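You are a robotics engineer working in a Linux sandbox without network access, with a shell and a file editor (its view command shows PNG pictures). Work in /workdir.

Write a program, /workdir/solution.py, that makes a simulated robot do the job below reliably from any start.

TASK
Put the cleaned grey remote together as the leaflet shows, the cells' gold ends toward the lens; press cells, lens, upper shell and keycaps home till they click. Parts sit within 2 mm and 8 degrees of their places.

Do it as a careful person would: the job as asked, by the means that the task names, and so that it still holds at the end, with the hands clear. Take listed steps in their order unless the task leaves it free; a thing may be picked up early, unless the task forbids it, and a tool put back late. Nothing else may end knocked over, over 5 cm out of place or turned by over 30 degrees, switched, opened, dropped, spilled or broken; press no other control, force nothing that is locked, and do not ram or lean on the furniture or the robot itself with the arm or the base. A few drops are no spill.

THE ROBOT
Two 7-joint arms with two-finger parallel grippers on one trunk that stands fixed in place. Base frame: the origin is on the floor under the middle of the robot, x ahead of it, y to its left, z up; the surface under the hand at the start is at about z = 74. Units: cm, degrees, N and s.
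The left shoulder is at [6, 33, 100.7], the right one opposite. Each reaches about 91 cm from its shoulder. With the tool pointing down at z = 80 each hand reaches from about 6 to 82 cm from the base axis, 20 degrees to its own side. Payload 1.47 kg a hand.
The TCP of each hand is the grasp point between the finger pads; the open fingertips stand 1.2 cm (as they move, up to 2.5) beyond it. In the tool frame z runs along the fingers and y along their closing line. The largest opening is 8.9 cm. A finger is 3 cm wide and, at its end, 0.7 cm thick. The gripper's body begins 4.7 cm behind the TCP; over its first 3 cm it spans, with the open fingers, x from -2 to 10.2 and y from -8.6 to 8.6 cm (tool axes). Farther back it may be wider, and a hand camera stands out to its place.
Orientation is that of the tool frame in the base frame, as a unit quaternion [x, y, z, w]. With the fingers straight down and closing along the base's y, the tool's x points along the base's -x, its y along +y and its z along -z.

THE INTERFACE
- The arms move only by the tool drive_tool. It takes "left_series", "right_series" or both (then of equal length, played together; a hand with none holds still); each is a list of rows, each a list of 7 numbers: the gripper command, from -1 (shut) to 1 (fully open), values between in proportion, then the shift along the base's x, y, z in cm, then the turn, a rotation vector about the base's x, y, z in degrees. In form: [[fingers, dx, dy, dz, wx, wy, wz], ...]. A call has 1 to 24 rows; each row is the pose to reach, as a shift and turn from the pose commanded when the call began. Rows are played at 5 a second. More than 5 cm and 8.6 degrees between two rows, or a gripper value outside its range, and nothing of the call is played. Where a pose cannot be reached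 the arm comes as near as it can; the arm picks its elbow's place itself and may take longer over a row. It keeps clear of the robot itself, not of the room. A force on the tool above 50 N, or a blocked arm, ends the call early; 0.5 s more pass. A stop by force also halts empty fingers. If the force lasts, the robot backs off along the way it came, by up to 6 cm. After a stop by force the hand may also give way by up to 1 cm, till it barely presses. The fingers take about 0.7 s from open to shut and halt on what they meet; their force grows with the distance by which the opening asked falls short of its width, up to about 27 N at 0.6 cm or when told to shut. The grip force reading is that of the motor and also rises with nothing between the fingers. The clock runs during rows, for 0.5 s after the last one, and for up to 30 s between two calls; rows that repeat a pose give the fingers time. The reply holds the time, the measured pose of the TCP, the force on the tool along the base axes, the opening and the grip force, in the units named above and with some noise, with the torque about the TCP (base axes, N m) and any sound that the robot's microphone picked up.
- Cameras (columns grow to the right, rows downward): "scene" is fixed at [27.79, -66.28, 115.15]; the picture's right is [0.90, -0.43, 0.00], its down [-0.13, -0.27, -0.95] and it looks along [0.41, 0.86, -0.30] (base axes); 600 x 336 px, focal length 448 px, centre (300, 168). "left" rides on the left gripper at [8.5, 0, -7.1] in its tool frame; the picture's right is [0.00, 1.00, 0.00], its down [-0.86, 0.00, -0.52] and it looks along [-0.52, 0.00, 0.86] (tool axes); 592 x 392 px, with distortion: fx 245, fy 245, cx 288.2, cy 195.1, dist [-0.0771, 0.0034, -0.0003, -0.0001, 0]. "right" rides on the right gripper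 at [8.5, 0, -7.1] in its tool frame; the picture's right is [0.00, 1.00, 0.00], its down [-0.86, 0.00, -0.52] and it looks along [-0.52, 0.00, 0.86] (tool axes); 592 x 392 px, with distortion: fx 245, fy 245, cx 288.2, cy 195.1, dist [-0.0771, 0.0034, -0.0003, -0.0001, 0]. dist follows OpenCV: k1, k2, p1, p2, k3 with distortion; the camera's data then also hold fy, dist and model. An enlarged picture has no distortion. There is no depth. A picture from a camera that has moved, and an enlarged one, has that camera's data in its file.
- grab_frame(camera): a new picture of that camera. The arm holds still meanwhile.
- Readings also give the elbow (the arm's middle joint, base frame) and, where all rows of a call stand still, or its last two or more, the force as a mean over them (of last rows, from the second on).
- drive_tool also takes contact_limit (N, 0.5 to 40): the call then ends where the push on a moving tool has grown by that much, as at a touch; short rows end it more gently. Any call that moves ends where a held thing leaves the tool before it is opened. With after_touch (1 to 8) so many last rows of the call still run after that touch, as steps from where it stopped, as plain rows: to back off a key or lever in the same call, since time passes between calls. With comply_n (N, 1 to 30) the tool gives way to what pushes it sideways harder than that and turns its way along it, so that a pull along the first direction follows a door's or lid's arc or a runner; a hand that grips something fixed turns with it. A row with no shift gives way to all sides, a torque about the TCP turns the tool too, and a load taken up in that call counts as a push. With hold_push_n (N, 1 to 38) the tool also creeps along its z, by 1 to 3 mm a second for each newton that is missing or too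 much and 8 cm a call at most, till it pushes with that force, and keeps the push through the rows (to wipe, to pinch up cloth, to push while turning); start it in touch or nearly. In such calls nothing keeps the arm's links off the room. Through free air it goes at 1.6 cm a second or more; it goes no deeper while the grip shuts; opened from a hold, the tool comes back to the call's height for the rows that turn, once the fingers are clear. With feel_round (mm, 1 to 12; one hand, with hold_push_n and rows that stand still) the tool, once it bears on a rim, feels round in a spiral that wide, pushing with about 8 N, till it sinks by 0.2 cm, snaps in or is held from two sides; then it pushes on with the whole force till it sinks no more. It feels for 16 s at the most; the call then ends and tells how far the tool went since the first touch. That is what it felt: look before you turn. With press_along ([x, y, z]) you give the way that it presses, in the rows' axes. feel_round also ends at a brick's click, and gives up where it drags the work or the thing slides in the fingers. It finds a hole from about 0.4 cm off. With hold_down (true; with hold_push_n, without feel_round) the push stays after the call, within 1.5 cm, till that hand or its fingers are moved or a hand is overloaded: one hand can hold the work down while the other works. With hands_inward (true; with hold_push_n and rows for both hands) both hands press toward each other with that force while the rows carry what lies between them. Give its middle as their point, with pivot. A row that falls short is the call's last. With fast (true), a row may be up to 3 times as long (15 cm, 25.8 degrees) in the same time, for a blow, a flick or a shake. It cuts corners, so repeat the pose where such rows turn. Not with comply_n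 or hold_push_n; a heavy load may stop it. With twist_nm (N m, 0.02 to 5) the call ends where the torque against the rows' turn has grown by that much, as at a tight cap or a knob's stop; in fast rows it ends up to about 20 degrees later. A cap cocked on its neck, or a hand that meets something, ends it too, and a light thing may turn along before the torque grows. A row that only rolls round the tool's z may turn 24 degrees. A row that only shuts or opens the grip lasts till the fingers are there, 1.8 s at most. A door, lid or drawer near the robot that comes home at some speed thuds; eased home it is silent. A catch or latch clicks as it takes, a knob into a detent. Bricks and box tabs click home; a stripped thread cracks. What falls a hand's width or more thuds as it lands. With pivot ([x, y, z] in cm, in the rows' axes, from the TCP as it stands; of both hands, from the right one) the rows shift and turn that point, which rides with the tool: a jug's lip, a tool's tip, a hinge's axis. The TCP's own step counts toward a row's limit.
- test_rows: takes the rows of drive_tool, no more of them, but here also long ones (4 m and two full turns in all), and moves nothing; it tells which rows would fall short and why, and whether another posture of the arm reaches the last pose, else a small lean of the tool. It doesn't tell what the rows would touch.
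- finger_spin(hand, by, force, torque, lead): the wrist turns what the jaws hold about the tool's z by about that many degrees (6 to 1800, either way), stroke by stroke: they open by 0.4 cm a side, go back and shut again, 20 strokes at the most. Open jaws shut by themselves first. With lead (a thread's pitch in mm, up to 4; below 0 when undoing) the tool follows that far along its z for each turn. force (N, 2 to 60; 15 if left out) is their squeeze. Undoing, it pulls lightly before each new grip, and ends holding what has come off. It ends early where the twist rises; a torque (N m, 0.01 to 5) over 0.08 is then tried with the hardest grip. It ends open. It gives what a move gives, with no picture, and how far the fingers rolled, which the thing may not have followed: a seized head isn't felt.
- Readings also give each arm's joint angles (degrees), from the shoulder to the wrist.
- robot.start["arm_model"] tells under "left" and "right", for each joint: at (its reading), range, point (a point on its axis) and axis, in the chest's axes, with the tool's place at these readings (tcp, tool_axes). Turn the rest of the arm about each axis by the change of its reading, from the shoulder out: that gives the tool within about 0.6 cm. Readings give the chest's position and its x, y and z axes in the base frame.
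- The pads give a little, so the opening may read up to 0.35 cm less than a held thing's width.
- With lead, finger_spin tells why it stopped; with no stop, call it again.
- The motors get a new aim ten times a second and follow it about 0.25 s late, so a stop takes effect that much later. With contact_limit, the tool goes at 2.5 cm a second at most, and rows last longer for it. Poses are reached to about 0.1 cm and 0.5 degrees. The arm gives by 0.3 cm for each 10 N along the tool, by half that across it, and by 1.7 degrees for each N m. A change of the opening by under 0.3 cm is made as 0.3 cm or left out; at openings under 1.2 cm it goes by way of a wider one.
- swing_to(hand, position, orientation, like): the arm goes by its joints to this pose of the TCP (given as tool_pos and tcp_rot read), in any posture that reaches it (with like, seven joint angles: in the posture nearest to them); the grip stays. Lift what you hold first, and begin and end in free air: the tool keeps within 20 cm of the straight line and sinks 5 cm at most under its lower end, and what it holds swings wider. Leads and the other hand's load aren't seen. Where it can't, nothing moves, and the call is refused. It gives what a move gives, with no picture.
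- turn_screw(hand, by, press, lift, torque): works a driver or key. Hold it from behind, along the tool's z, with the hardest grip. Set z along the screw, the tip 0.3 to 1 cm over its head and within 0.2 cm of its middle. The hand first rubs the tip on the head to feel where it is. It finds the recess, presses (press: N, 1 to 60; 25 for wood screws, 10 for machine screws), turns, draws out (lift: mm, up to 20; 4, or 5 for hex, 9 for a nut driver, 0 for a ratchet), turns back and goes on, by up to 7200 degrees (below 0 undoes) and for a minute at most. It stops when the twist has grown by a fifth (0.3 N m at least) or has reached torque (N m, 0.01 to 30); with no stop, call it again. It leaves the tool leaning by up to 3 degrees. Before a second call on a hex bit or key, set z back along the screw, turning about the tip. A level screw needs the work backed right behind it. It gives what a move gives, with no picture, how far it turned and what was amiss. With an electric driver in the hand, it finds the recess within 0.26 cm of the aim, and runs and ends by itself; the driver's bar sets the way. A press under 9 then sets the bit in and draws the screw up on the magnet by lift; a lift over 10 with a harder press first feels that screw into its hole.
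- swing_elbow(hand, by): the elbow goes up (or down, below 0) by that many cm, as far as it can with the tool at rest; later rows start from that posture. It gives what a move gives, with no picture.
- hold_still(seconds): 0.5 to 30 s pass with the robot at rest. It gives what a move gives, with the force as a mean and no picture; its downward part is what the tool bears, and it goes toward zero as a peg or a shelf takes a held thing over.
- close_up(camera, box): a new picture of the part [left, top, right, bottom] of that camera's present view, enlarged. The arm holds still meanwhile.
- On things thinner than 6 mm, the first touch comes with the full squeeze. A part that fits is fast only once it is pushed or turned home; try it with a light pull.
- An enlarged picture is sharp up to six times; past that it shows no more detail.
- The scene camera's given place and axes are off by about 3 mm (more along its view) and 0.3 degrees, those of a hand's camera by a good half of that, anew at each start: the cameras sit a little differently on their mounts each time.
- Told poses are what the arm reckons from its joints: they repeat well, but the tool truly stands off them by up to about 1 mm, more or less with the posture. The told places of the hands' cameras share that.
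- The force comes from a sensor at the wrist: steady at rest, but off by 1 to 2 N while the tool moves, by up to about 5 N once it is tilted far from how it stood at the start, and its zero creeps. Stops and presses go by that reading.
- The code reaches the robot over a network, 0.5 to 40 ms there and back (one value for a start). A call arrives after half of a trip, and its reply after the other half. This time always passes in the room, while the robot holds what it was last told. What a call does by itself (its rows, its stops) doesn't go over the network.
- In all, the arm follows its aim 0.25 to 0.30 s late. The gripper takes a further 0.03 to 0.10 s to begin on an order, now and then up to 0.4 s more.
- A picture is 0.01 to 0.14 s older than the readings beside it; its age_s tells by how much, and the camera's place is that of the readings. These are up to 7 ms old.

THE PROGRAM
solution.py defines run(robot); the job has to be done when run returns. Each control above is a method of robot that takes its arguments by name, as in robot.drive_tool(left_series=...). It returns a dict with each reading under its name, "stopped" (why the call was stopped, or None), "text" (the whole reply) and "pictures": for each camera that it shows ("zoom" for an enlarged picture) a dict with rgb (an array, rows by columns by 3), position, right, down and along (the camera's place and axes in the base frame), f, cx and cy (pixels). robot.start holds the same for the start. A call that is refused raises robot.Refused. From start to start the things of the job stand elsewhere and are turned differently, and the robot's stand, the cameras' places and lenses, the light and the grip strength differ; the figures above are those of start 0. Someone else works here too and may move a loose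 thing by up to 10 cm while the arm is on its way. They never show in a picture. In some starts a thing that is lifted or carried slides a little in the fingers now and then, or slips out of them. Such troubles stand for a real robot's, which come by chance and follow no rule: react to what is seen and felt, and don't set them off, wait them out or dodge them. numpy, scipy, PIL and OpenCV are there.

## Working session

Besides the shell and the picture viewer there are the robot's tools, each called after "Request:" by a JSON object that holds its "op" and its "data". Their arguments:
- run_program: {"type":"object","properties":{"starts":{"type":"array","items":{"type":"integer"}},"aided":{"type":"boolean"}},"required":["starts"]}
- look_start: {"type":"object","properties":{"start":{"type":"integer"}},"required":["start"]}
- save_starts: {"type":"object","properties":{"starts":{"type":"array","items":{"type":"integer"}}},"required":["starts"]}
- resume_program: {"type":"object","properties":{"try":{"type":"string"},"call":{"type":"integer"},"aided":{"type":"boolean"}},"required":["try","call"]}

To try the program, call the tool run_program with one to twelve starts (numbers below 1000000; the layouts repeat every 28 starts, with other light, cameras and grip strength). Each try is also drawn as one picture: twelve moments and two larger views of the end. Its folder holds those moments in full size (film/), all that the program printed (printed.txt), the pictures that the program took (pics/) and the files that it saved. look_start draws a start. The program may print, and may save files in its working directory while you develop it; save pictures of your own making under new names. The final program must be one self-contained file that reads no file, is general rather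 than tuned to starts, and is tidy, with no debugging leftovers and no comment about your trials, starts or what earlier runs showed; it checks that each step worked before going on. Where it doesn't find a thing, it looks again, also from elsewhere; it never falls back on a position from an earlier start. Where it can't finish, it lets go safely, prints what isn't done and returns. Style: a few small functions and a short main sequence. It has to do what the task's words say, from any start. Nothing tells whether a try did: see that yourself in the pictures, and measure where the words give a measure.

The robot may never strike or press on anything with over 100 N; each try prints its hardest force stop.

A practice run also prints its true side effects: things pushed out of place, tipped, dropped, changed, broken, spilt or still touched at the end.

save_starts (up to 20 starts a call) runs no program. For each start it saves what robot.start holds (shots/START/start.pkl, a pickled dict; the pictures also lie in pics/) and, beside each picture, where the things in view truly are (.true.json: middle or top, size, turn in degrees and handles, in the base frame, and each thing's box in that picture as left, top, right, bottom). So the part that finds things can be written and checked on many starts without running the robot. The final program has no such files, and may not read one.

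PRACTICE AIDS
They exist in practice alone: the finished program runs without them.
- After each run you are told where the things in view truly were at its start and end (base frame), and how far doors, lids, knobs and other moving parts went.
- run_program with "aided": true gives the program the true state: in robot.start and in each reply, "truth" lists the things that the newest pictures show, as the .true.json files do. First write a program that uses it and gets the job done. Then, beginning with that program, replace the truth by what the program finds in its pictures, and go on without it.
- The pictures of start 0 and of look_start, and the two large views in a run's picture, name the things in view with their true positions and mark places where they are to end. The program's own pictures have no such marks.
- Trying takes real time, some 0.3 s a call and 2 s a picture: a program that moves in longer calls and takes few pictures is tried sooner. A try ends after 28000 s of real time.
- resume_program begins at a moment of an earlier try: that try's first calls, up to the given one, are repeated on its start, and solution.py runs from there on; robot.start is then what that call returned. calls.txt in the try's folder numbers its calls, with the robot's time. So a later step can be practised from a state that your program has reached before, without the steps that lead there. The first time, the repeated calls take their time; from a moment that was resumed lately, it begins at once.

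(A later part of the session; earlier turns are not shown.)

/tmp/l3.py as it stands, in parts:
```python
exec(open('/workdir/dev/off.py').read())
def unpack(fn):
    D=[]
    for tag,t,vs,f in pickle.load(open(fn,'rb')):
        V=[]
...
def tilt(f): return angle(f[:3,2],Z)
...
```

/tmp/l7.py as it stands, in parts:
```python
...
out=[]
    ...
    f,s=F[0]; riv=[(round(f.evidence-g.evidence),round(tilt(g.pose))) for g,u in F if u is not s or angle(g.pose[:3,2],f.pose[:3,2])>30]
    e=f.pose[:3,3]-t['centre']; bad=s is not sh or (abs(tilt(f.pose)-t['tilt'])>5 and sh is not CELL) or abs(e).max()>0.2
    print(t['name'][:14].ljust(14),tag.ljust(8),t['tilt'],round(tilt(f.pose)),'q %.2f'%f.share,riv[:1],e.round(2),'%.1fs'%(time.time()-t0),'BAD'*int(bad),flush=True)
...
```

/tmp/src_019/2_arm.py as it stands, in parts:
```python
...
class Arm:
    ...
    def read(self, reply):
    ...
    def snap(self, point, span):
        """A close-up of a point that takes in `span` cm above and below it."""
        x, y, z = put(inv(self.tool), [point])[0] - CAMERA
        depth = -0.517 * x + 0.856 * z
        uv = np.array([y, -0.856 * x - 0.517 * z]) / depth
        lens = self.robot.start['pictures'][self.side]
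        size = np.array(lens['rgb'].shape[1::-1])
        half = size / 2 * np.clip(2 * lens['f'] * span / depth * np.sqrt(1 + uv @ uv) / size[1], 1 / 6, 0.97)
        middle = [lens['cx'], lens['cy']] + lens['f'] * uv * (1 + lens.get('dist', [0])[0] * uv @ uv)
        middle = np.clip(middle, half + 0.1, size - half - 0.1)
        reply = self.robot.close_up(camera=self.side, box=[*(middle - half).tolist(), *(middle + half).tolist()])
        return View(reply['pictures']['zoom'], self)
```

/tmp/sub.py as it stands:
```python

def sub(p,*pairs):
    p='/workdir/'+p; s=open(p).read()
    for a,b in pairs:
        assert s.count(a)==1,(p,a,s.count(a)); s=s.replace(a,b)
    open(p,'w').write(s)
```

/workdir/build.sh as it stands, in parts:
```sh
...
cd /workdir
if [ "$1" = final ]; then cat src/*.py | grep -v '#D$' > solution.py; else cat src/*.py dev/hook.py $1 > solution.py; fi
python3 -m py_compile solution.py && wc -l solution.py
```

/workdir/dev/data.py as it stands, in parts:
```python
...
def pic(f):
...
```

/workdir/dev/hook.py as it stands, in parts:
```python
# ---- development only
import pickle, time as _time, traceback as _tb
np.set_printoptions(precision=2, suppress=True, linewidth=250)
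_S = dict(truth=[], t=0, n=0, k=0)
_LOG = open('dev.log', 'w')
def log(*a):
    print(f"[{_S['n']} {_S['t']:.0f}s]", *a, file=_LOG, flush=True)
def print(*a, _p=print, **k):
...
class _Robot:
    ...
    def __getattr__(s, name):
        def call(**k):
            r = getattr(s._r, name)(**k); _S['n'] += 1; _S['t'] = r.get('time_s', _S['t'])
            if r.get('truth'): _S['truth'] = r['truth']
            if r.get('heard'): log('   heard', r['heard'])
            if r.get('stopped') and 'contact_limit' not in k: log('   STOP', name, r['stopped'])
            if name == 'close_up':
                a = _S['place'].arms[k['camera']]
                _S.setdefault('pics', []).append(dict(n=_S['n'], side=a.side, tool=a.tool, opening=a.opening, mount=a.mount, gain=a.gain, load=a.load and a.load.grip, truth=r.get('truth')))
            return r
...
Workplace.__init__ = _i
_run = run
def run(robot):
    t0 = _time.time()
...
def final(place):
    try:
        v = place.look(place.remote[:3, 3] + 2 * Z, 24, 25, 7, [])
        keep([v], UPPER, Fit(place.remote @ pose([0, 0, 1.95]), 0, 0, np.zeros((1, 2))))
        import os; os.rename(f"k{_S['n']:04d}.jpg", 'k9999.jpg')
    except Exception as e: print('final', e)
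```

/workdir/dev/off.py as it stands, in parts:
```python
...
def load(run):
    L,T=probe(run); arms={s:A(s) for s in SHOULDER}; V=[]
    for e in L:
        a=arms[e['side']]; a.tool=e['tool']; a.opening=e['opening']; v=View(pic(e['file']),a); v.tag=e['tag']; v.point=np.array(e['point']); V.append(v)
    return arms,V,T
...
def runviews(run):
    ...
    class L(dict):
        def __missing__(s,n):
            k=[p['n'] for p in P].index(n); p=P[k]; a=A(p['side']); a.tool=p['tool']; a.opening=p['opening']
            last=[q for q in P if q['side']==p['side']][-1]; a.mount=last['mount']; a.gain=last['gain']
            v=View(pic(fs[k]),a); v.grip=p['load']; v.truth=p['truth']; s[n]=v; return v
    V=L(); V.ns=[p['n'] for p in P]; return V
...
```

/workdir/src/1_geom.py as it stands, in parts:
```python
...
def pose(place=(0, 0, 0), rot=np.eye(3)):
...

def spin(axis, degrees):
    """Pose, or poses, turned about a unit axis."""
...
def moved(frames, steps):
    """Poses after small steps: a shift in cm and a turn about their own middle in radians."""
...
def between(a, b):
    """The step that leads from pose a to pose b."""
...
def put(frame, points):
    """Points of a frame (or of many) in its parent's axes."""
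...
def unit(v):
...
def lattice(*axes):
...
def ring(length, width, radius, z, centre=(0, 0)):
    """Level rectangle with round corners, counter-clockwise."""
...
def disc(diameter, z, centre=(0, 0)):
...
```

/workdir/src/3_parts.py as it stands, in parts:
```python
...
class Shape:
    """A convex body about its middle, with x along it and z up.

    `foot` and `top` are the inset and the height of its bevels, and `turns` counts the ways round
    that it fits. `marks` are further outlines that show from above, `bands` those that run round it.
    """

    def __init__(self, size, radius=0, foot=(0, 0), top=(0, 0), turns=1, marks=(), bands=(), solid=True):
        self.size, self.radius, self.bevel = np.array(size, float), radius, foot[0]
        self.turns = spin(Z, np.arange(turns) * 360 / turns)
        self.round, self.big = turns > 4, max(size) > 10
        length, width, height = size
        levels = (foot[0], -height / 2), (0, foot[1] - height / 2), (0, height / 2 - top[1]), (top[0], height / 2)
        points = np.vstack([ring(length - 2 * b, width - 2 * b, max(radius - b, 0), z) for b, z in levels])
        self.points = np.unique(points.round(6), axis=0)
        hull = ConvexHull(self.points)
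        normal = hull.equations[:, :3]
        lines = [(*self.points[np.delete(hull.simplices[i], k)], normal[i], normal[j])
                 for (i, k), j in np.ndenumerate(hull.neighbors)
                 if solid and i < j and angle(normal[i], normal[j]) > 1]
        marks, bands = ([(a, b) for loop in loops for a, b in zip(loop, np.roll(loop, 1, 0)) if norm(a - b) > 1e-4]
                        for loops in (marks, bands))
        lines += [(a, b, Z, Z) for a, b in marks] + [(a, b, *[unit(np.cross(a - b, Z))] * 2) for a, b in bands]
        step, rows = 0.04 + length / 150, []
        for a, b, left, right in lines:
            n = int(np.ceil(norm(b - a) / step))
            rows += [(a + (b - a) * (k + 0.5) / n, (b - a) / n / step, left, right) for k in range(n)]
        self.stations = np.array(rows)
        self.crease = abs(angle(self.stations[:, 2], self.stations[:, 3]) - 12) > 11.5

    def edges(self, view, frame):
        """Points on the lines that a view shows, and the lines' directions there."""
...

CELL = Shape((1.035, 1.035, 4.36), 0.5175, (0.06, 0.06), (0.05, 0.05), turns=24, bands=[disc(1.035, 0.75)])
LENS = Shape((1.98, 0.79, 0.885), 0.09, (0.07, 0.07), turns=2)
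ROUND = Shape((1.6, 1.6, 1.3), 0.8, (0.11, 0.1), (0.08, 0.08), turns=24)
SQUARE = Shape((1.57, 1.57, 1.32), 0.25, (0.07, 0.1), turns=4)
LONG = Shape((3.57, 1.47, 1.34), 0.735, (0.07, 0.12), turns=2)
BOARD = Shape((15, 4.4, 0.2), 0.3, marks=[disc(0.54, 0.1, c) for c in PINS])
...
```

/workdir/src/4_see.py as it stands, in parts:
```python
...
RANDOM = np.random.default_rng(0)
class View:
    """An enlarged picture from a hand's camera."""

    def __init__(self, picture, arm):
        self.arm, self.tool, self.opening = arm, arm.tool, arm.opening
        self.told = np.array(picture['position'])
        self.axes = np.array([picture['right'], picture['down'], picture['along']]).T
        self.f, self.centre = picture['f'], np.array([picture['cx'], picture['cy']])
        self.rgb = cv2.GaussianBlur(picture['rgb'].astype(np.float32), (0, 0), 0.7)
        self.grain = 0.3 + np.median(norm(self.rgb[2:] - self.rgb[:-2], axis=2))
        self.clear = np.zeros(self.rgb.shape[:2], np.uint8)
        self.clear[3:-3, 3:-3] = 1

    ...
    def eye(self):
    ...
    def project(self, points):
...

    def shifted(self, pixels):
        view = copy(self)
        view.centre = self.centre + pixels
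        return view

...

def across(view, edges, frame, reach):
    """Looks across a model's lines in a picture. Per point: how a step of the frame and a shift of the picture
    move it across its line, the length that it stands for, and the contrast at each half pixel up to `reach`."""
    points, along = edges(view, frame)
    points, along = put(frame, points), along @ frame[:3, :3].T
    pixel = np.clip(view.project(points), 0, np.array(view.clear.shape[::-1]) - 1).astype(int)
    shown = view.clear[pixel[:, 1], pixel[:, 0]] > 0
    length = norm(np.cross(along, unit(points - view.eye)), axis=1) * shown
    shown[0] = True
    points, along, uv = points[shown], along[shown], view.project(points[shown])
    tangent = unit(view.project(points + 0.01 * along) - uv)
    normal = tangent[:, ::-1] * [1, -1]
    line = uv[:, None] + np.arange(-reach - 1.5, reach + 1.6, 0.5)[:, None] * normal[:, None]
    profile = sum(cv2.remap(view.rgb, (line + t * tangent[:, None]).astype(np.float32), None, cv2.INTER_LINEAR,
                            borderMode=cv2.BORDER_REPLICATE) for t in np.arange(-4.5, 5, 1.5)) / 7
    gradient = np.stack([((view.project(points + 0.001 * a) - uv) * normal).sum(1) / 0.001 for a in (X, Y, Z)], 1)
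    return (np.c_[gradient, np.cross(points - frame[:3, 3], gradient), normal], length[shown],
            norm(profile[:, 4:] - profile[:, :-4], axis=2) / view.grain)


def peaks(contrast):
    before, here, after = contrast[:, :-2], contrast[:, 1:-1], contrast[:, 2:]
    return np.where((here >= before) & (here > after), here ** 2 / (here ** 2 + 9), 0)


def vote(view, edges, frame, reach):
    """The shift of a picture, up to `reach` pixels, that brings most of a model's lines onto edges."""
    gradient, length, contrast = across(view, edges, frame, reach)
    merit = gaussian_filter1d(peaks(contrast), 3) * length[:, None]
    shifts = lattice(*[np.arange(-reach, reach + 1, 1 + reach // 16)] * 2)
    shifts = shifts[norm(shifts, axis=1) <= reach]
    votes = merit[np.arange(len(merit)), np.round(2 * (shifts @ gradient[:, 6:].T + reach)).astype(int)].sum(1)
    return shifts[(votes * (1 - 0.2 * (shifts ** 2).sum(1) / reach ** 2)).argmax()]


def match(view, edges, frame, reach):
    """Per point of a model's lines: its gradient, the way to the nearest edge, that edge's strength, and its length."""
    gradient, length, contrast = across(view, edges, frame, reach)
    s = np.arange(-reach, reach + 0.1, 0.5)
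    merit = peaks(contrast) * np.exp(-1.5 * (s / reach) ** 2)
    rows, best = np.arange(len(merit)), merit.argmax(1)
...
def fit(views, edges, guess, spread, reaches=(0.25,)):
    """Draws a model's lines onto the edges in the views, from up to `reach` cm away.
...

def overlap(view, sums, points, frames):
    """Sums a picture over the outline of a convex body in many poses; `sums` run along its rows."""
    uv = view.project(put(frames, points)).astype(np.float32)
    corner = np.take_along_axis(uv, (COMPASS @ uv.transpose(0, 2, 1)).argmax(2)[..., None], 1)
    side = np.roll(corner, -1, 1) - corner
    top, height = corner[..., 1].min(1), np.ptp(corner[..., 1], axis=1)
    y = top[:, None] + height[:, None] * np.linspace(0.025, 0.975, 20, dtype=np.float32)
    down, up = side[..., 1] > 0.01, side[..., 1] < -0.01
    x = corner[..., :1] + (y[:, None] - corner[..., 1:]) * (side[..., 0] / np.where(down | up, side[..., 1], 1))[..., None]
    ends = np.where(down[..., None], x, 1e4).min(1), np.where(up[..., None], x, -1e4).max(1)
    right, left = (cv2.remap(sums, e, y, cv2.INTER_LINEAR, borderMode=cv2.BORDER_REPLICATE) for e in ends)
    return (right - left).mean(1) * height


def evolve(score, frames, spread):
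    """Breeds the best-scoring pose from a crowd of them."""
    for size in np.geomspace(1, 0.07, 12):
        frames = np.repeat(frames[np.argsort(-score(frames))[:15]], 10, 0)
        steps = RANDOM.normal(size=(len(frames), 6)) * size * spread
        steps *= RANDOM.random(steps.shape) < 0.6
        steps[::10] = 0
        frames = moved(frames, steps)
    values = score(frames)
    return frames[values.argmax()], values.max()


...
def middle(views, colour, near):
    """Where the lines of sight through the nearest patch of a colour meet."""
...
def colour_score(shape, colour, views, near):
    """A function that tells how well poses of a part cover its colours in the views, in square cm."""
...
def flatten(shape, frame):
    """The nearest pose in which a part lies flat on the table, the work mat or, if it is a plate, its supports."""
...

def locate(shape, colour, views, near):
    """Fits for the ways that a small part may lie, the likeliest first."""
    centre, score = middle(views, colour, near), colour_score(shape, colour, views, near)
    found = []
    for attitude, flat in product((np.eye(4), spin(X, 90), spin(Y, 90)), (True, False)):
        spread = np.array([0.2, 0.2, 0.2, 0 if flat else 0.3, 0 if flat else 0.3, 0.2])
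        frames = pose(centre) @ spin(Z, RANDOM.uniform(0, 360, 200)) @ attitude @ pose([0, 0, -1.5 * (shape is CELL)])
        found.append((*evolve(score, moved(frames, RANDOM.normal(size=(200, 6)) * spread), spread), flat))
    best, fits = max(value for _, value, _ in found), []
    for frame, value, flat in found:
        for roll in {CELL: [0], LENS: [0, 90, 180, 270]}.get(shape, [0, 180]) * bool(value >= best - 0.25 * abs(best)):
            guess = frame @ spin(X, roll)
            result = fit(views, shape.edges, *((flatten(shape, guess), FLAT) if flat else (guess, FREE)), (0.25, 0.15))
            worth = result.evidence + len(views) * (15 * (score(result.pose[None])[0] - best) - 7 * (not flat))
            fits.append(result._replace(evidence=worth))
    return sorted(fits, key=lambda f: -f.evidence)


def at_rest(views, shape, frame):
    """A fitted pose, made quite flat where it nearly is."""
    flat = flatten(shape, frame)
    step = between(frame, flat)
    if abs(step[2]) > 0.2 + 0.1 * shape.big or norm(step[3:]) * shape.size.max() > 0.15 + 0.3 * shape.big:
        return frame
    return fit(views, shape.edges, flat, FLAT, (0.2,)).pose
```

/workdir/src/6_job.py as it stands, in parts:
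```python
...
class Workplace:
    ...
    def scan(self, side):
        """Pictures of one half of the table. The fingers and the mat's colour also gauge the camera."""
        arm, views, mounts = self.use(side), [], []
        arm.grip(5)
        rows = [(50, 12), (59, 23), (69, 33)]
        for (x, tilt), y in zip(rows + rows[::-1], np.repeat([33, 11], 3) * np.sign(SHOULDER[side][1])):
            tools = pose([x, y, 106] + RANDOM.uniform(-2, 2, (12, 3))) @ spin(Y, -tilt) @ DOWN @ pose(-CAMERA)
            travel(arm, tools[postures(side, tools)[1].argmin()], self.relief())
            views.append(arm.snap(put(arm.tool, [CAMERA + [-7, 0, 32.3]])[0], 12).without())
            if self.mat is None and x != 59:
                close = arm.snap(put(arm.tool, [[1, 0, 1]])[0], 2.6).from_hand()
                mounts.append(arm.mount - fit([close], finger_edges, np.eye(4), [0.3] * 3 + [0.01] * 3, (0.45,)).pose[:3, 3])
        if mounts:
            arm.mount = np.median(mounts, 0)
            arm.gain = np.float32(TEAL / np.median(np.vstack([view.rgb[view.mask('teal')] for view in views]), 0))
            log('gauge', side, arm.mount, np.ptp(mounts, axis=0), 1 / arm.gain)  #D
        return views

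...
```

View /tmp/a.png

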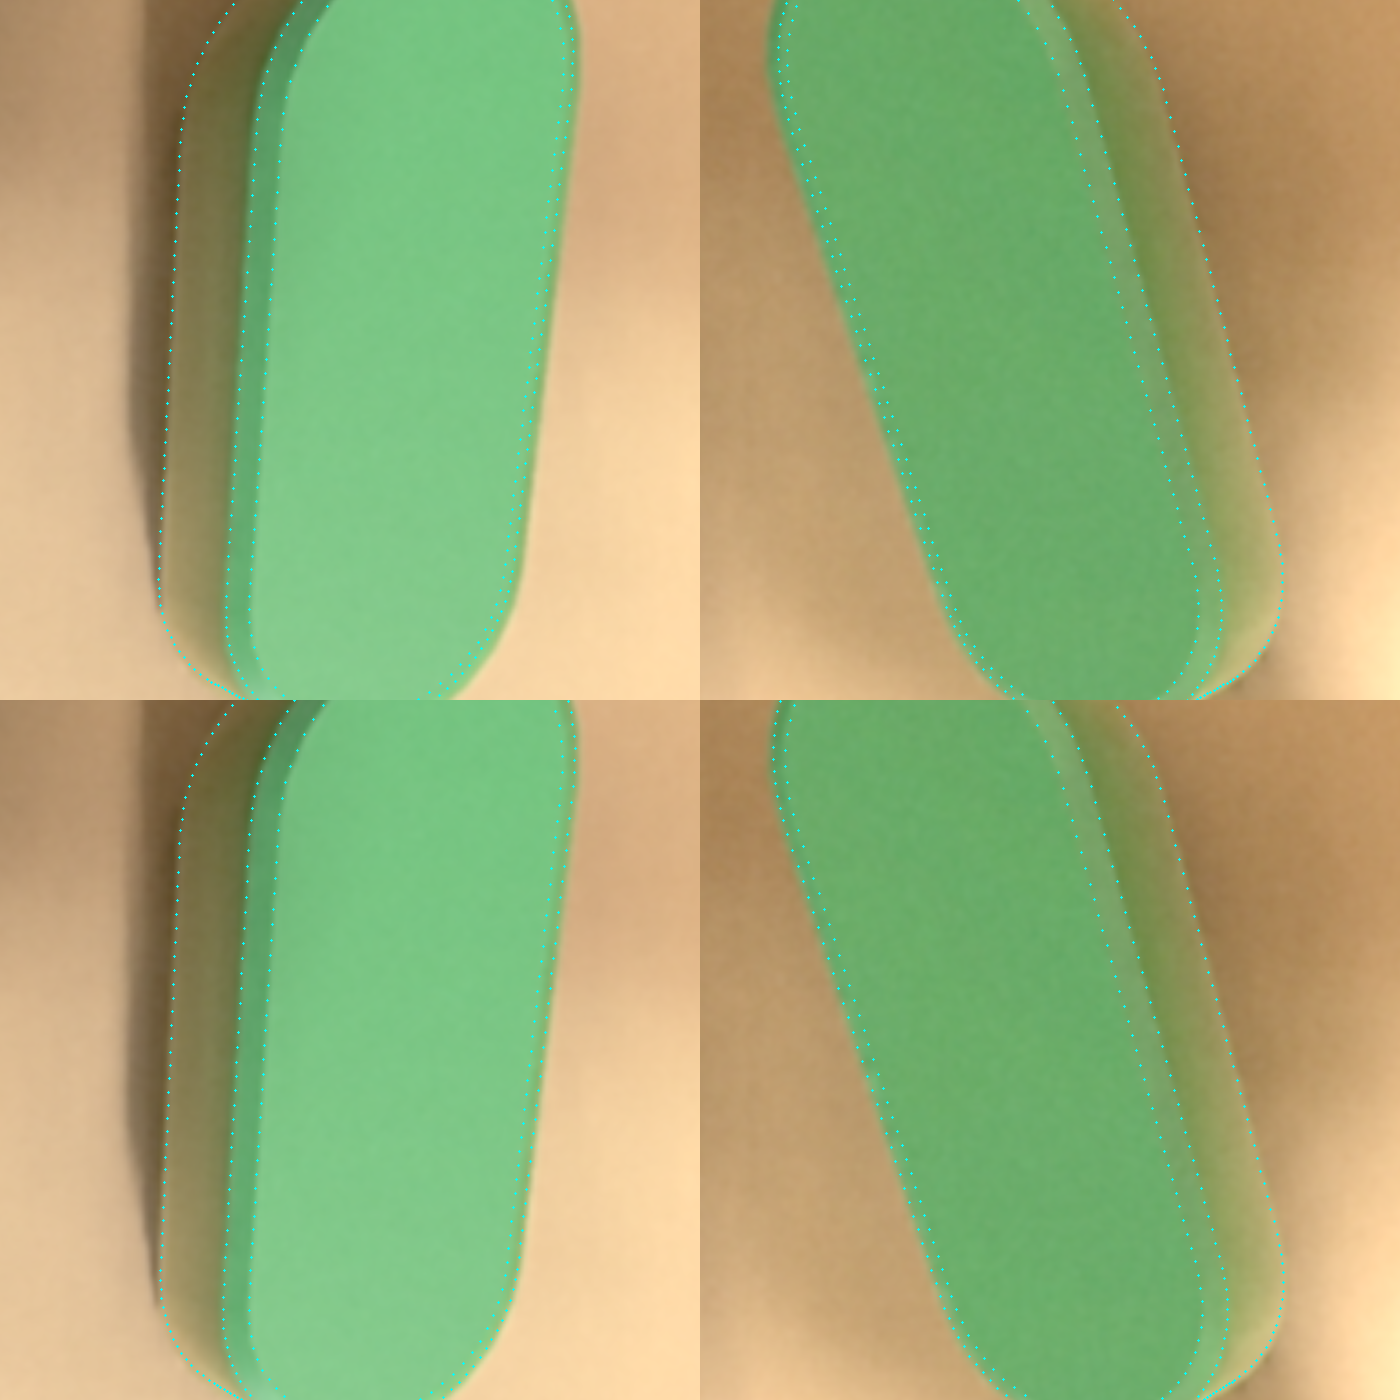

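```bash
cd /workdir && cat > /tmp/l11.py <<'E'
__name__='x'; exec(open('/tmp/l3.py').read())
from scipy.optimize import minimize
D=unpack('/tmp/all0.pkl')+unpack('/tmp/all1.pkl')
LEVEL=[.2,.2,.15,.02,.02,5]
def tap(size,r,foot,t): return Shape(size,r,foot,(t,size[2]-foot[1]-0.01),turns=2)
M={'long':(lambda p:tap(p[:3],p[1]/2-1e-4,(p[3],p[4]),p[5]),[3.6,1.5,1.28,.1,.1,.02]),
   'square':(lambda p:tap((p[0],p[0],p[1]),p[2],(p[3],p[3]),p[4]),[1.6,1.28,.25,.1,.02]),
   'dark':(lambda p:tap(p[:3],p[3],(p[4],p[5]),p[6]),[2,.8,.885,.1,.08,.08,.015]),
   'black and':(lambda p:Shape((p[0],p[0],p[1]),p[0]/2,(p[2],p[2]),(p[3],p[3]),turns=24,bands=[disc(p[0],p[4])]),[1.05,4.35,.06,.04,.75])}
for k in sys.argv[1:]:
  mkk,p=M[k]; p=np.array(p)
  E=[d for d in D if d[1]['name'].startswith(k) and d[3].share>0.4]
  odd=[d for d in E if d[1]['tilt'] in (90,180) and d[0] not in('87:400','p39')][:7] if k!='black and' else []; up=[d for d in E if d[1]['tilt']==0 or k=='black and' and abs(tilt(d[3].pose)-90)<2][::2][:11]
  def each(p):
    sh=mkk(p); return [fit(vs,sh.edges,flatten(sh,f.pose),LEVEL,(0.2,)) for tag,t,vs,f in odd+up]
  def cost(p): return -np.mean([f.share for f in each(p)])
  r=minimize(cost,p,method='Nelder-Mead',options=dict(initial_simplex=np.vstack([p,p+np.diag(np.where(p>1,-.015,.015))]),maxfev=110))
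  print(k,cost(p),r.x,r.fun,np.array([(f.pose-flatten(mkk(r.x),f.pose))[2,3] for f in each(r.x)]).round(2),flush=True)
E
export OMP_NUM_THREADS=1; (python3 /tmp/l11.py long dark > /tmp/o0 2>&1 & python3 /tmp/l11.py square 'black and' > /tmp/o1 2>&1; wait); cat /tmp/o0 /tmp/o1
cat > /tmp/l12.py <<'E'
__name__='x'; exec(open('/tmp/l3.py').read())
import collections
D=unpack('/tmp/all0.pkl')+unpack('/tmp/all1.pkl'); S=collections.defaultdict(list)
for tag,t,vs,f in D:
    if t['name'].startswith('round') and t['tilt']==0 and vs[0].arm.side==vs[1].arm.side:
        g=fit(vs,ROUND.edges,flatten(ROUND,f.pose),[.2,.2,.3,.02,.02,5],(0.25,.15))
        if g.share>.7: S[tag.split(':')[0],vs[0].arm.side,tuple(vs[0].arm.mount.round(2).tolist())].append((g.pose-flatten(ROUND,g.pose))[2,3])
for k in sorted(S): print(k,np.round(S[k],2))
E
python3 /tmp/l12.py
```

```text
long -0.7823015596395696 [3.59  1.504 1.294 0.105 0.108 0.025] -0.80517011776902 [ 0.18 -0.02 -0.02  0.   -0.07  0.01 -0.16  0.04 -0.01  0.16  0.09 -0.07  0.18  0.09]
dark -0.795409301015901 [2.005 0.806 0.876 0.106 0.073 0.07  0.014] -0.8151454714564226 [-0.06  0.07 -0.01  0.08 -0.11 -0.01 -0.01 -0.07  0.04 -0.04  0.13  0.08 -0.02  0.02 -0.02 -0.07  0.01]
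square -0.7803403306764914 [1.623 1.331 0.31  0.166 0.033] -0.8390696979156087 [ 0.02  0.01 -0.02  0.02 -0.04  0.02  0.02  0.09 -0.02 -0.15 -0.22]
black and -0.7220074745538905 [1.042 4.34  0.056 0.047 0.741] -0.7331279857002414 [ 0.18  0.06  0.01 -0.08  0.17  0.13  0.01  0.04 -0.12 -0.12  0.03]
('106', 'right', (0.09, -0.17, 0.23)) [-0.05]
('110', 'right', (-0.04, 0.1, -0.05)) [0.08]
('5', 'left', (-0.05, 0.1, -0.05)) [-0.11  0.01 -0.08  0.02 -0.05]
('5', 'right', (0.01, -0.14, -0.18)) [0.07]
('84', 'right', (-0.03, 0.12, -0.09)) [-0.]
('87', 'right', (-0.27, 0.08, 0.57)) [0.11]
('97', 'right', (-0.08, 0.08, 0.28)) [0.03]
('p30', 'right', (-0.03, 0.01, 0.23)) [0.15 0.19]
('p31', 'right', (-0.12, 0.15, 0.21)) [0.1  0.13 0.09]
('p36', 'right', (0.14, -0.03, -0.09)) [ 0.06  0.05  0.   -0.01]
('p38', 'right', (0.09, 0.23, 0.15)) [-0.04 -0.02 -0.08 -0.01]
('p39', 'right', (0.08, 0.07, 0.02)) [0.05 0.02 0.03 0.06]
('p41', 'right', (-0.13, 0.09, 0.31)) [-0.08 -0.09 -0.06]
('p43', 'right', (0.21, -0.04, 0.09)) [0.07 0.09 0.06]
('p45', 'right', (-0.05, -0.02, -0.07)) [-0.05 -0.07 -0.1  -0.08]
('p46', 'right', (0.05, 0.14, -0.15)) [0.06 0.04 0.03 0.06]
('p49', 'right', (-0.2, -0.02, 0.37)) [0.05 0.07 0.09 0.07]
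('p51', 'right', (-0.12, -0.05, 0.34)) [0.17 0.18 0.21 0.22]
('p54', 'right', (-0.03, -0.09, 0.06)) [0.07 0.34 0.09 0.11]
('p56', 'right', (-0.09, 0.05, 0.07)) [0.14 0.1  0.07 0.08]
```

```bash
cd /workdir && cat > /tmp/e.py <<'E'
exec(open('/tmp/sub.py').read())
sub('src/3_parts.py',
("""    `foot` and `top` are the inset and the height of its bevels, and `turns` counts the ways round
    that it fits. `marks` are further outlines that show from above, `bands` those that run round it.""",
"""    `foot` and `top` are its bevels, of which a fine one shows as a single line, and `turns` counts the ways
    round that it fits. `marks` are further outlines that show from above, `bands` those that run round it."""),
("foot=(0, 0), top=(0, 0), turns","foot=0, top=0, turns"),("radius, foot[0]","radius, foot"),
("""        levels = (foot[0], -height / 2), (0, foot[1] - height / 2), (0, height / 2 - top[1]), (top[0], height / 2)
        points = np.vstack([ring(length - 2 * b, width - 2 * b, max(radius - b, 0), z) for b, z in levels])
        self.points = np.unique(points.round(6), axis=0)
        hull = ConvexHull(self.points)
""","""        levels = [(foot, -height / 2), (0, foot - height / 2), (0, height / 2 - top), (top, height / 2)]
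        self.points, drawn = (
            np.unique(np.vstack([ring(length - 2 * b, width - 2 * b, max(radius - b, 0), z) for b, z in some]).round(6), axis=0)
            for some in (levels, levels if top > 0.045 else levels[:2] + [(top / 2, (height - top) / 2)]))
        hull = ConvexHull(drawn)
"""),("(*self.points[np.delete","(*drawn[np.delete"),
("CELL = Shape((1.035, 1.035, 4.36), 0.5175, (0.06, 0.06), (0.05, 0.05), turns=24, bands=[disc(1.035, 0.75)])","CELL = Shape((1.044, 1.044, 4.35), 0.522, 0.055, 0.05, turns=24, bands=[disc(1.044, 0.745)])"),
("LENS = Shape((1.98, 0.79, 0.885), 0.09, (0.07, 0.07), turns=2)","LENS = Shape((2, 0.8, 0.895), 0.1, 0.072, 0.03, turns=2)"),
("ROUND = Shape((1.6, 1.6, 1.3), 0.8, (0.11, 0.1), (0.08, 0.08), turns=24)","ROUND = Shape((1.6, 1.6, 1.3), 0.8, 0.1, 0.082, turns=24)"),
("SQUARE = Shape((1.57, 1.57, 1.32), 0.25, (0.07, 0.1), turns=4)","SQUARE = Shape((1.6, 1.6, 1.32), 0.3, 0.11, 0.044, turns=4)"),
("LONG = Shape((3.57, 1.47, 1.34), 0.735, (0.07, 0.12), turns=2)","LONG = Shape((3.6, 1.5, 1.31), 0.75, 0.105, 0.044, turns=2)"))
s=open('/workdir/src/4_see.py').read()
a=s.index('def across'); b=s.index('def overlap')
new='''def across(view, edges, frame, reach):
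    """Looks across a model's lines in a picture. Per point: how a step of the frame and a shift of the camera
    move it across its line, the length that it stands for, and the contrast at each half pixel up to `reach`."""
    points, along = edges(view, frame)
    points, along = put(frame, points), along @ frame[:3, :3].T
    pixel = np.clip(view.project(points), 0, np.array(view.clear.shape[::-1]) - 1).astype(int)
    shown = view.clear[pixel[:, 1], pixel[:, 0]] > 0
    length = norm(np.cross(along, unit(points - view.eye)), axis=1) * shown
    shown[0] = True
    points, along, uv = points[shown], along[shown], view.project(points[shown])
    tangent = unit(view.project(points + 0.01 * along) - uv)
    normal = tangent[:, ::-1] * [1, -1]
    line = uv[:, None] + np.arange(-reach - 1.5, reach + 1.6, 0.5)[:, None] * normal[:, None]
    profile = sum(cv2.remap(view.rgb, (line + t * tangent[:, None]).astype(np.float32), None, cv2.INTER_LINEAR,
                            borderMode=cv2.BORDER_REPLICATE) for t in np.arange(-4.5, 5, 1.5)) / 7
    gradient = np.stack([((view.project(points + 0.001 * a) - uv) * normal).sum(1) / 0.001 for a in (X, Y, Z)], 1)
    return (np.c_[gradient, np.cross(points - frame[:3, 3], gradient), -gradient @ view.axes @ view.aim], length[shown],
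            norm(profile[:, 4:] - profile[:, :-4], axis=2) / view.grain)


def peaks(contrast):
    before, here, after = contrast[:, :-2], contrast[:, 1:-1], contrast[:, 2:]
    return np.where((here >= before) & (here > after), here ** 2 / (here ** 2 + 9), 0)


def vote(view, edges, frame, reach):
    """The camera's sideways shift, up to `reach` cm, that brings most of a model's lines onto edges."""
    pixels = np.ceil(reach * view.scale)
    gradient, length, contrast = across(view, edges, frame, pixels)
    merit = np.pad(gaussian_filter1d(peaks(contrast), 3) * length[:, None], [(0, 0), (1, 1)])
    shifts = lattice(*[np.linspace(-reach, reach, 25)] * 2, [0])
    at = np.clip(2 * (shifts @ gradient[:, 6:].T + pixels) + 1.5, 0, merit.shape[1] - 1).astype(int)
    votes = merit[np.arange(len(merit)), at].sum(1) * (1 - 0.2 * (shifts ** 2).sum(1) / reach ** 2)
    return shifts[votes.argmax()]


def match(view, edges, frame, reach):
    """Per point of a model's lines: its gradient, the way to the nearest edge, that edge's strength, and its length."""
    gradient, length, contrast = across(view, edges, frame, reach)
    s = np.arange(-reach, reach + 0.1, 0.5)
    merit = peaks(contrast) * np.exp(-1.5 * (s / reach) ** 2)
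    rows, best = np.arange(len(merit)), merit.argmax(1)
    before, here, after = (contrast[rows, best + k] for k in range(3))
    offset = s[best] + np.clip(0.25 * (before - after) / np.minimum(before - 2 * here + after, -1e-6), -0.5, 0.5)
    return np.c_[gradient, offset, (merit[rows, best] > 0) * (1 - 1 / (1 + (here / 1.5) ** 4)), length]


Fit = namedtuple('Fit', 'pose share evidence shifts')
FLAT, FREE = [0.2, 0.2, 0.005, 0.02, 0.02, 5], [0.2, 0.2, 0.2, 8, 8, 8]       # spreads for `fit`


def fit(views, edges, guess, spread, reaches=(0.25,), depth=0.1):
    """Draws a model's lines onto the edges in the views, from up to `reach` cm away.

    `spread` tells how far the pose is likely to be from the guess (three shifts, three turns), and `depth`
    how far a camera is off along its line of sight. Several views may also be a little off sideways.
    """
    frame, n = guess, len(views)
    prior = np.r_[spread[:3], np.radians(spread[3:]), ([0.05 if n > 1 else 1e-4] * 2 + [depth]) * n] ** -2.0
    for reach in reaches:
        shifts = np.array([vote(view, edges, frame, reach) for view in views])
        for share in (0.6, 0.45, 0.3, 0.15, 0, 0):
            pixels = [max(3, round(reach * share * view.scale)) for view in views]
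            found = [match(view.shifted(s), edges, frame, r) for view, s, r in zip(views, shifts, pixels)]
            offset, strength, length = np.vstack(found)[:, 9:].T
            gradient = np.c_[np.vstack(found)[:, :6], block_diag(*[f[:, 6:9] for f in found])]
            soft, step = np.repeat(pixels, [len(f) for f in found]) / 3, np.zeros(6 + 3 * n)
            for k in (2, 1.3, 1):
                weight = 0.2 * strength * length / (1 + ((offset - gradient @ step) / (k * soft)) ** 2) ** 2
                step = np.linalg.solve(gradient.T * weight @ gradient + np.diag(prior), gradient.T @ (weight * offset)
                                       + prior * np.r_[between(frame, guess), -shifts.ravel()])
            frame, shifts = moved(frame, step[:6]), shifts + step[6:].reshape(n, 3)
    seen = strength * np.exp(-((offset - gradient @ step) / 1.2) ** 2)
    return Fit(frame, seen @ length / (length.sum() + 10), (seen - 0.5) @ length - prior[6:] @ shifts.ravel() ** 2 / 2, shifts)


'''
s=s[:a]+new+s[b:]
a=s.index('def locate')
s=s[:a]+'''def locate(shape, colour, views, near):
    """Fits for the ways that a small part may lie, the likeliest first."""
    centre, score = middle(views, colour, near), colour_score(shape, colour, views, near)

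    def judge(guess, flat, reaches):
        result = fit(views, shape.edges, *((flatten(shape, guess), FLAT) if flat else (guess, FREE)), reaches)
        odds = 15 * score(result.pose[None])[0] + 7 * flat + 3 * (result.pose[2, 2] > 0.9)
        return result._replace(evidence=result.evidence + len(views) * odds), flat

    rough = []
    for attitude, flat in product((np.eye(4), spin(X, 90), spin(Y, 90)), (True, False)):
        spread = np.array([0.2, 0.2, 0.2, 0 if flat else 0.3, 0 if flat else 0.3, 0.2])
        frames = pose(centre) @ spin(Z, RANDOM.uniform(0, 360, 200)) @ attitude @ pose([0, 0, -1.5 * (shape is CELL)])
        frame = evolve(score, moved(frames, RANDOM.normal(size=(200, 6)) * spread), spread)
        rough.append(judge(frame, flat, (0.6, 0.25)))
    rough.sort(key=lambda pair: -pair[0].evidence)
    rolls = {CELL: [0], LENS: [0, 90, 180, 270]}.get(shape, [0, 180])
    fine = [judge(result.pose @ spin(X, roll), flat, (0.25, 0.15)) for result, flat in rough[:3] for roll in rolls]
    return sorted((result for result, _ in rough + fine), key=lambda result: -result.evidence)


def at_rest(views, shape, frame):
    """A fitted pose, made quite flat where it nearly is."""
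    flat = flatten(shape, frame)
    step = between(frame, flat)
    if abs(step[2]) > 0.33 or norm(step[3:]) * shape.size.max() > 0.15 + 0.3 * shape.big:
        return frame
    return fit(views, shape.edges, flat, FLAT, (0.2,)).pose
'''
open('/workdir/src/4_see.py','w').write(s)
sub('src/4_see.py',("""    values = score(frames)
    return frames[values.argmax()], values.max()""","    return frames[score(frames).argmax()]"),
('''    """An enlarged picture from a hand's camera."""

    def __init__(self, picture, arm):''','''    """An enlarged picture of a point, from a hand's camera."""

    def __init__(self, picture, arm, point):'''),
("""        self.rgb = cv2""","""        sight = (point - self.eye) @ self.axes
        self.scale = self.f / sight[2]      # pixels to the cm
        self.aim = unit(np.array([np.cross(Y, sight), np.cross(sight, np.cross(Y, sight)), sight])).T
        self.rgb = cv2"""),
("""    def shifted(self, pixels):
        view = copy(self)
        view.centre = self.centre + pixels""","""    def shifted(self, by):
        \"\"\"The same view with the camera moved across and along its line of sight.\"\"\"
        view = copy(self)
        view.told = self.told + self.axes @ self.aim @ by"""))
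sub('src/2_arm.py',("View(reply['pictures']['zoom'], self)","View(reply['pictures']['zoom'], self, point)"))
sub('src/6_job.py',("[0.3] * 3 + [0.01] * 3, (0.45,))","[0.3] * 3 + [0.01] * 3, (0.45,), 1e-4)"))
sub('dev/off.py',("View(pic(e['file']),a)","View(pic(e['file']),a,np.array(e['point']))"),
("v=View(pic(fs[k]),a);","P_=pic(fs[k]); v=View(P_,a,p['point'] if 'point' in p else guess_point(P_,p));"),
("import pickle\n","""import pickle
def guess_point(P,p):
    d=np.array(P['along'])+np.array(P['right'])*(296-P['cx'])/P['f']+np.array(P['down'])*(196-P['cy'])/P['f']
    return np.array(P['position'])+d*(75.3-P['position'][2])/d[2]
"""))
sub('dev/hook.py',("dict(n=_S['n'],","dict(n=_S['n'], point=_S['point'],"),("_run = run\n","_snap = Arm.snap\ndef _s(self, point, span): _S['point'] = point; return _snap(self, point, span)\nArm.snap = _s\n_run = run\n"),("np.zeros((1, 2))","np.zeros((1, 3))"))
E
python3 /tmp/e.py; sed -i 's/(0.45,))\[0\]/(0.45,),1e-4)[0]/' /tmp/sv.py
cat > /tmp/rep.py <<'E'
import sys,re,collections,numpy as np
S=collections.defaultdict(list)
for l in sorted(open('/tmp/o0').readlines()+open('/tmp/o1').readlines()):
    m=re.search(r'q (\S+) \[(?:\((-?\d+))?',l)
    if not m: print(l,end=''); continue
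    q=float(m[1]); g=int(m[2] or 999); S[l[:14]].append((q,g))
    if 'BAD' in l or q<0.6 or g<20: print(l,end='')
for k,v in S.items(): v=np.array(v); print(k,len(v),np.percentile(v[:,0],[10,50]).round(2),np.percentile(v[:,1],[10,50]).round())
E
sed -i 's/    e=f.pose\[:3,3\]-t/    e=at_rest(vs[:2],s,f.pose)[:3,3]-t/' /tmp/l7.py
export OMP_NUM_THREADS=1; (python3 /tmp/l7.py 0 > /tmp/o0 2>&1 & python3 /tmp/l7.py 1 > /tmp/o1 2>&1; wait); python3 /tmp/rep.py
```

```text
black and gold 5:193    13.0 100 q 0.51 [(31, 112)] [-0.14  0.5   0.35] 1.4s BAD
black and gold 5:230    13.0 90 q 0.47 [(41, 63)] [ 2.51 -1.9  -1.68] 1.5s BAD
black and gold 5:301    13.0 82 q 0.58 [(78, 49)] [-0.55 -0.42  0.67] 1.4s BAD
black and gold 95:285   95.0 91 q 0.71 [(352, 0)] [ 0.   -0.21 -0.28] 1.7s BAD
black and gold 95:776   95.0 89 q 0.71 [(273, 41)] [-0.18 -0.1  -0.28] 1.8s BAD
dark red lens  106:186  0.0 0 q 0.82 [(56, 180)] [-0.21  0.01  0.05] 2.9s BAD
dark red lens  p39      90 90 q 0.77 [(52, 90)] [ 0.15 -0.26 -0.  ] 3.2s BAD
dark red lens  p41      48 48 q 0.79 [(20, 130)] [-0.09 -0.09 -0.2 ] 3.3s BAD
dark red lens  p43      90 48 q 0.44 [(14, 7)] [-0.1  -0.14 -0.15] 3.4s BAD
long green key p31      90 90 q 0.81 [(97, 86)] [ 0.02 -0.3   0.05] 1.5s BAD
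long green key p36      0 0 q 0.58 [(55, 177)] [ 0.01 -0.02  0.05] 1.6s 
round white ke p54      0 0 q 0.89 [(72, 180)] [-0.03  0.08 -0.25] 1.8s BAD
black and gold 53 [0.69 0.75] [251. 319.]
dark red lens  37 [0.73 0.82] [32. 58.]
long blue keyc 14 [0.79 0.84] [122. 150.]
long green key 14 [0.76 0.83] [ 65. 118.]
round black ke 14 [0.76 0.84] [56. 80.]
round red keyc 19 [0.85 0.87] [54. 65.]
round white ke 30 [0.85 0.9 ] [60. 76.]
square orange  14 [0.79 0.84] [ 87. 112.]
square yellow  14 [0.78 0.83] [ 98. 123.]
```

```bash
cd /workdir && cat > /tmp/e.py <<'E'
exec(open('/tmp/sub.py').read())
sub('src/4_see.py',("if abs(step[2]) > 0.33 or norm","if not -0.25 - 0.1 * shape.big < step[2] < 0.35 or norm"))
E
python3 /tmp/e.py; grep -n -B22 -m1 "no room" runs/019_start97/dev.log | cut -c1-190; echo; grep -n -B8 -m1 "no room" runs/019_start110/dev.log | cut -c1-190; head -14 runs/019_start97/dev.log | cut -c1-400
```

```text
85-[233 351s] relook [0.18 0.01 0.  ] q 0.90 cover 1.00
86-[239 361s] descend [ 0.   -0.01 -0.01] [0.2 0.6 0.3] None
87-[240 362s] closed 4.39 [0.1 0.7 0.4]
88-[243 365s] in hand [-0.06  0.04  0.  ] q 0.77 [-0.07  0.04  0.03] pitch -0.2 q 0.80
89-[244 365s] remote [-0.02 -0.05  0.  ] [-0.  -0.   0.2] q 0.59
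90-[248 373s] descend [0.06 0.01 0.22] [0.6 0.5 0.6] stopped in row 17 (left hand): the force on the tool changed by as much as was asked; the commanded pose now lies on the row's line, as f
91-[248 373s] short 0.22 rest 0.19
92-[251 375s] check [ 0.04  0.07 -0.03] [ 0.04 -0.06 -0.14] q 0.90
93-[255 380s] big [15.   4.4  0.3] [67.27 20.96 76.02] q 0.80 ev 404 395
94-[257 382s] big [15.   4.4  0.3] [67.1  21.02 75.92] q 0.81 ev 606 568
95-[257 382s]    truth cream key mat [67.0, 21.0, 75.7] err [0.13 0.02 0.05] tilt 0 0
96-[257 382s] PLAN key mat left cost 2.7 w 4.4 direct True [-0.6  -0.    2.04] tilts 7 7
97-[260 385s] relook [-0.12 -0.    0.  ] q 0.63 cover 1.00
98-[263 391s] descend [-0.04 -0.02 -0.02] [0.3 0.5 0.6] None
99-[264 392s] closed 4.39 [0.2 0.6 0.4]
100-[267 395s] in hand [ 0.05 -0.01 -0.  ] q 0.62 [ 0.07 -0.02 -0.1 ] pitch 0.1 q 0.81
101-[268 395s] remote [-0.01  0.06  0.  ] [-0.   -0.    0.37] q 0.66
102-[275 405s] descend [ 0.05 -0.05  0.29] [-0.1  0.6  1.2] stopped in row 15 (left hand): the force on the tool changed by as much as was asked; the commanded pose now lies on the row's lin
103-[275 405s] short 0.29 rest 0.16
104-[278 408s] check [ 0.05 -0.01  0.07] [ 0.   -0.2  -0.11] q 0.90
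105-[282 411s] big [17.6  5.8  1.5] [67.1   4.8  75.81] q 0.78 ev 754 459
106-[282 411s]    truth upper remote shell [67.0, 4.8, 75.6] err [ 0.13 -0.02  0.05] tilt 0 0
107:[282 411s] !!! upper shell: there is no room to take hold

89-[250 335s] closed 4.4 [ 0.4 -0.3  0.5]
90-[253 338s] in hand [ 0.11 -0.01 -0.  ] q 0.73 [ 0.12 -0.01 -0.04] pitch 0.2 q 0.77
91-[254 338s] remote [-0.03  0.14  0.  ] [-0.   -0.    0.21] q 0.66
92-[258 346s] descend [ 0.05 -0.03  0.22] [-0.1 -0.5  1.4] stopped in row 17 (left hand): the force on the tool changed by as much as was asked; the commanded pose now lies on the row's line
93-[258 346s] short 0.22 rest 0.2
94-[261 348s] check [-0.01  0.02 -0.02] [ 0.1  -0.08  0.04] q 0.92
95-[265 351s] big [17.6  5.8  1.5] [57.13 14.91 75.79] q 0.82 ev 743 402
96-[265 351s]    truth upper remote shell [57.0, 14.8, 75.6] err [0.18 0.1  0.05] tilt 0 0
97:[265 351s] !!! upper shell: there is no room to take hold
[18 15s] gauge left [ 0.1   0.06 -0.2 ] [0.08 0.12 0.04] [176.05 185.41 188.31]
[36 28s] gauge right [-0.08  0.08  0.28] [0.38 0.06 0.46] [236.38 237.4  230.55]
[36 28s] region [ 91.54 -10.8   75.2 ] 514 0.01
[36 28s] region [66.87 -5.03 75.2 ] 126 0.0
[36 28s] region [66.97  4.73 75.2 ] 105 0.0
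[36 28s] region [67.25 12.99 75.2 ] 64 0.93
[36 28s] region [67.27 21.01 75.2 ] 65 0.0
[36 28s] spots white[66.9 -5. ]0.0 white[67.1  4.8]0.0 green[67.2 13.1]0.0 white[67.3 21. ]0.0 black[66.5  1.8]1.1 black[ 75.  -23.5]0.2 black[ 78.  -28.1]0.2 black[57.6 -5.1]0.2 black[ 64.1 -21.4]0.5 black[70.9 -8.9]0.7 black[58.6  1.9]1.7 blue[ 77.5 -16.4]1.0 gold[ 80.2 -28.2]1.0 gold[ 76.8 -24.9]1.2 green[ 74.9 -34.5]1.0 green[60.1 13. ]0.5 orange[ 59.1 -25.9]0.3 red[ 59.1 -17.4]0.2 red[ 63.4 -
[40 32s] big [17.6  5.8  2.4] [66.97 -5.06 74.9 ] q 0.69 ev 1190 1013
[40 32s]    at [66.96 -5.06 74.9 ] tilt 0
[44 37s] small gold [1.03 1.03 4.36] n 2 tilt 90 q 0.76 ev 270 0
[44 37s]    truth black and gold cell [78.9, -28.4, 75.4] err [-0.04  0.03  0.02] tilt 0 90
[44 37s] PLAN cell right cost 3.1 w 1.035 direct True [-0.6   0.    2.11] tilts 7 7
[47 42s] relook [-0.02  0.05 -0.  ] q 0.77 cover 1.63
```

```bash
cd /workdir && sed -n '/PLAN lens.*direct True/,$p' runs/019_start84/dev.log | cut -c1-150 | head -44
```

```text
[182 257s] PLAN lens left cost 6.4 w 1.99 direct True [ 0.  -0.   2.5] tilts 7 7
[186 268s] relook [0.02 0.05 0.  ] q 0.57 cover 0.92
[192 276s] descend [-0.05 -0.01  0.04] [0.  0.3 0.2] None
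[193 277s] closed 2.01 [0.2 0.2 0.2]
[196 281s] in hand [-0.1  -0.02 -0.  ] q 0.50 [-0.03 -0.02 -0.06] pitch 1.7 q 0.78
[196 281s] SLID
[197 281s] remote [-0.02 -0.07 -0.  ] [ 0.   -0.    0.03] q 0.32
[200 286s] descend [ 0.08 -0.02  0.71] [0.  0.4 0.8] stopped in row 11 (left hand): the force on the tool changed by as much as was asked; the command
[200 286s] short 0.71 rest 0.68
[207 296s] descend [ 0.02 -0.03  0.02] [0.1 0.3 0.9] stopped in row 19 (left hand): the force on the tool changed by as much as was asked; the command
[212 300s]    heard snap
[212 300s] pressed True [-0.02 -0.03 -0.13] [-0.3  0.2 12. ] 1.25
[217 304s] big [15.   4.4  0.2] [67.2  28.19 75.87] q 0.91 ev 470 447
[217 304s]    truth green circuit board [67.0, 28.0, 75.7] err [0.21 0.17 0.  ] tilt 0 0
[217 304s] PLAN circuit board left cost 2.5 w 4.4 direct True [-0.   -0.    2.04] tilts 0 0
[220 306s] relook [-0.26 -0.11  0.  ] q 0.69 cover 1.00
[226 315s] descend [ 0.02 -0.01 -0.05] [0.  0.1 0. ] None
[227 316s] closed 4.39 [-0.1  0.2  0.1]
[230 319s] in hand [-0.07 -0.   -0.  ] q 0.37 [ 0.18 -0.   -0.18] pitch -0.4 q 0.81
[231 319s] remote [ 0.04  0.01 -0.  ] [ 0.   -0.   -0.35] q 0.41
[235 325s] descend [ 0.02 -0.01  0.41] [0.2 0.3 0.3] stopped in row 14 (left hand): the force on the tool changed by as much as was asked; the command
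[235 325s] short 0.41 rest 0.43
[238 328s] check [0.06 0.01 0.19] [0.05 0.24 0.15] q 0.89
[242 331s] big [15.   4.4  0.3] [67.16 36.09 76.02] q 0.82 ev 414 394
[242 331s]    truth cream key mat [67.0, 36.0, 75.7] err [0.19 0.08 0.05] tilt 0 0
[242 331s] PLAN key mat left cost 1.2 w 4.4 direct True [-0.   -0.    1.97] tilts 0 0
[245 334s] relook [-0.3 -0.   0. ] q 0.55 cover 1.00
[248 340s] descend [-0.02 -0.01 -0.05] [0.3 0.3 0.1] None
[249 342s] closed 4.39 [0.2 0.4 0.4]
[252 344s] in hand [-0.03  0.   -0.  ] q 0.33 [ 0.06 -0.04 -0.24] pitch 0.8 q 0.52
[253 344s] remote [ 0.03  0.05 -0.  ] [ 0.   -0.   -0.24] q 0.48
[258 352s] descend [ 0.   -0.03  0.47] [-0.1  0.5  0.2] stopped in row 14 (left hand): the force on the tool changed by as much as was asked; the comm
[258 352s] short 0.47 rest 0.34
[261 355s] in hand [-0.02 -0.01  0.  ] q 0.56 [ 0.22 -0.02 -0.04] pitch -0.8 q 0.75
[262 355s] remote [ 0.04  0.04 -0.  ] [-0.   -0.   -0.21] q 0.48
[266 362s] descend [0.05 0.01 0.48] [-0.3  0.4  1.3] stopped in row 12 (left hand): the force on the tool changed by as much as was asked; the command
[266 362s] short 0.48 rest 0.37
[269 364s] in hand [ 0.06 -0.03 -0.  ] q 0.73 [ 0.07 -0.03 -0.03] pitch -0.0 q 0.74
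[270 364s] remote [ 0.03  0.05 -0.  ] [0.   0.   0.23] q 0.43
[274 371s] descend [0.02 0.01 0.65] [-0.1  0.3  0.6] stopped in row 11 (left hand): the force on the tool changed by as much as was asked; the command
[274 371s] short 0.65 rest 0.4
[277 374s] in hand [-0.06  0.01  0.  ] q 0.72 [-0.06  0.01  0.03] pitch -0.1 q 0.75
[278 374s] remote [ 0.04  0.07 -0.  ] [ 0.   -0.   -0.05] q 0.44
[285 383s] descend [-0.01  0.01  0.48] [0.  0.1 0.5] stopped in row 14 (left hand): the force on the tool changed by as much as was asked; the command
```

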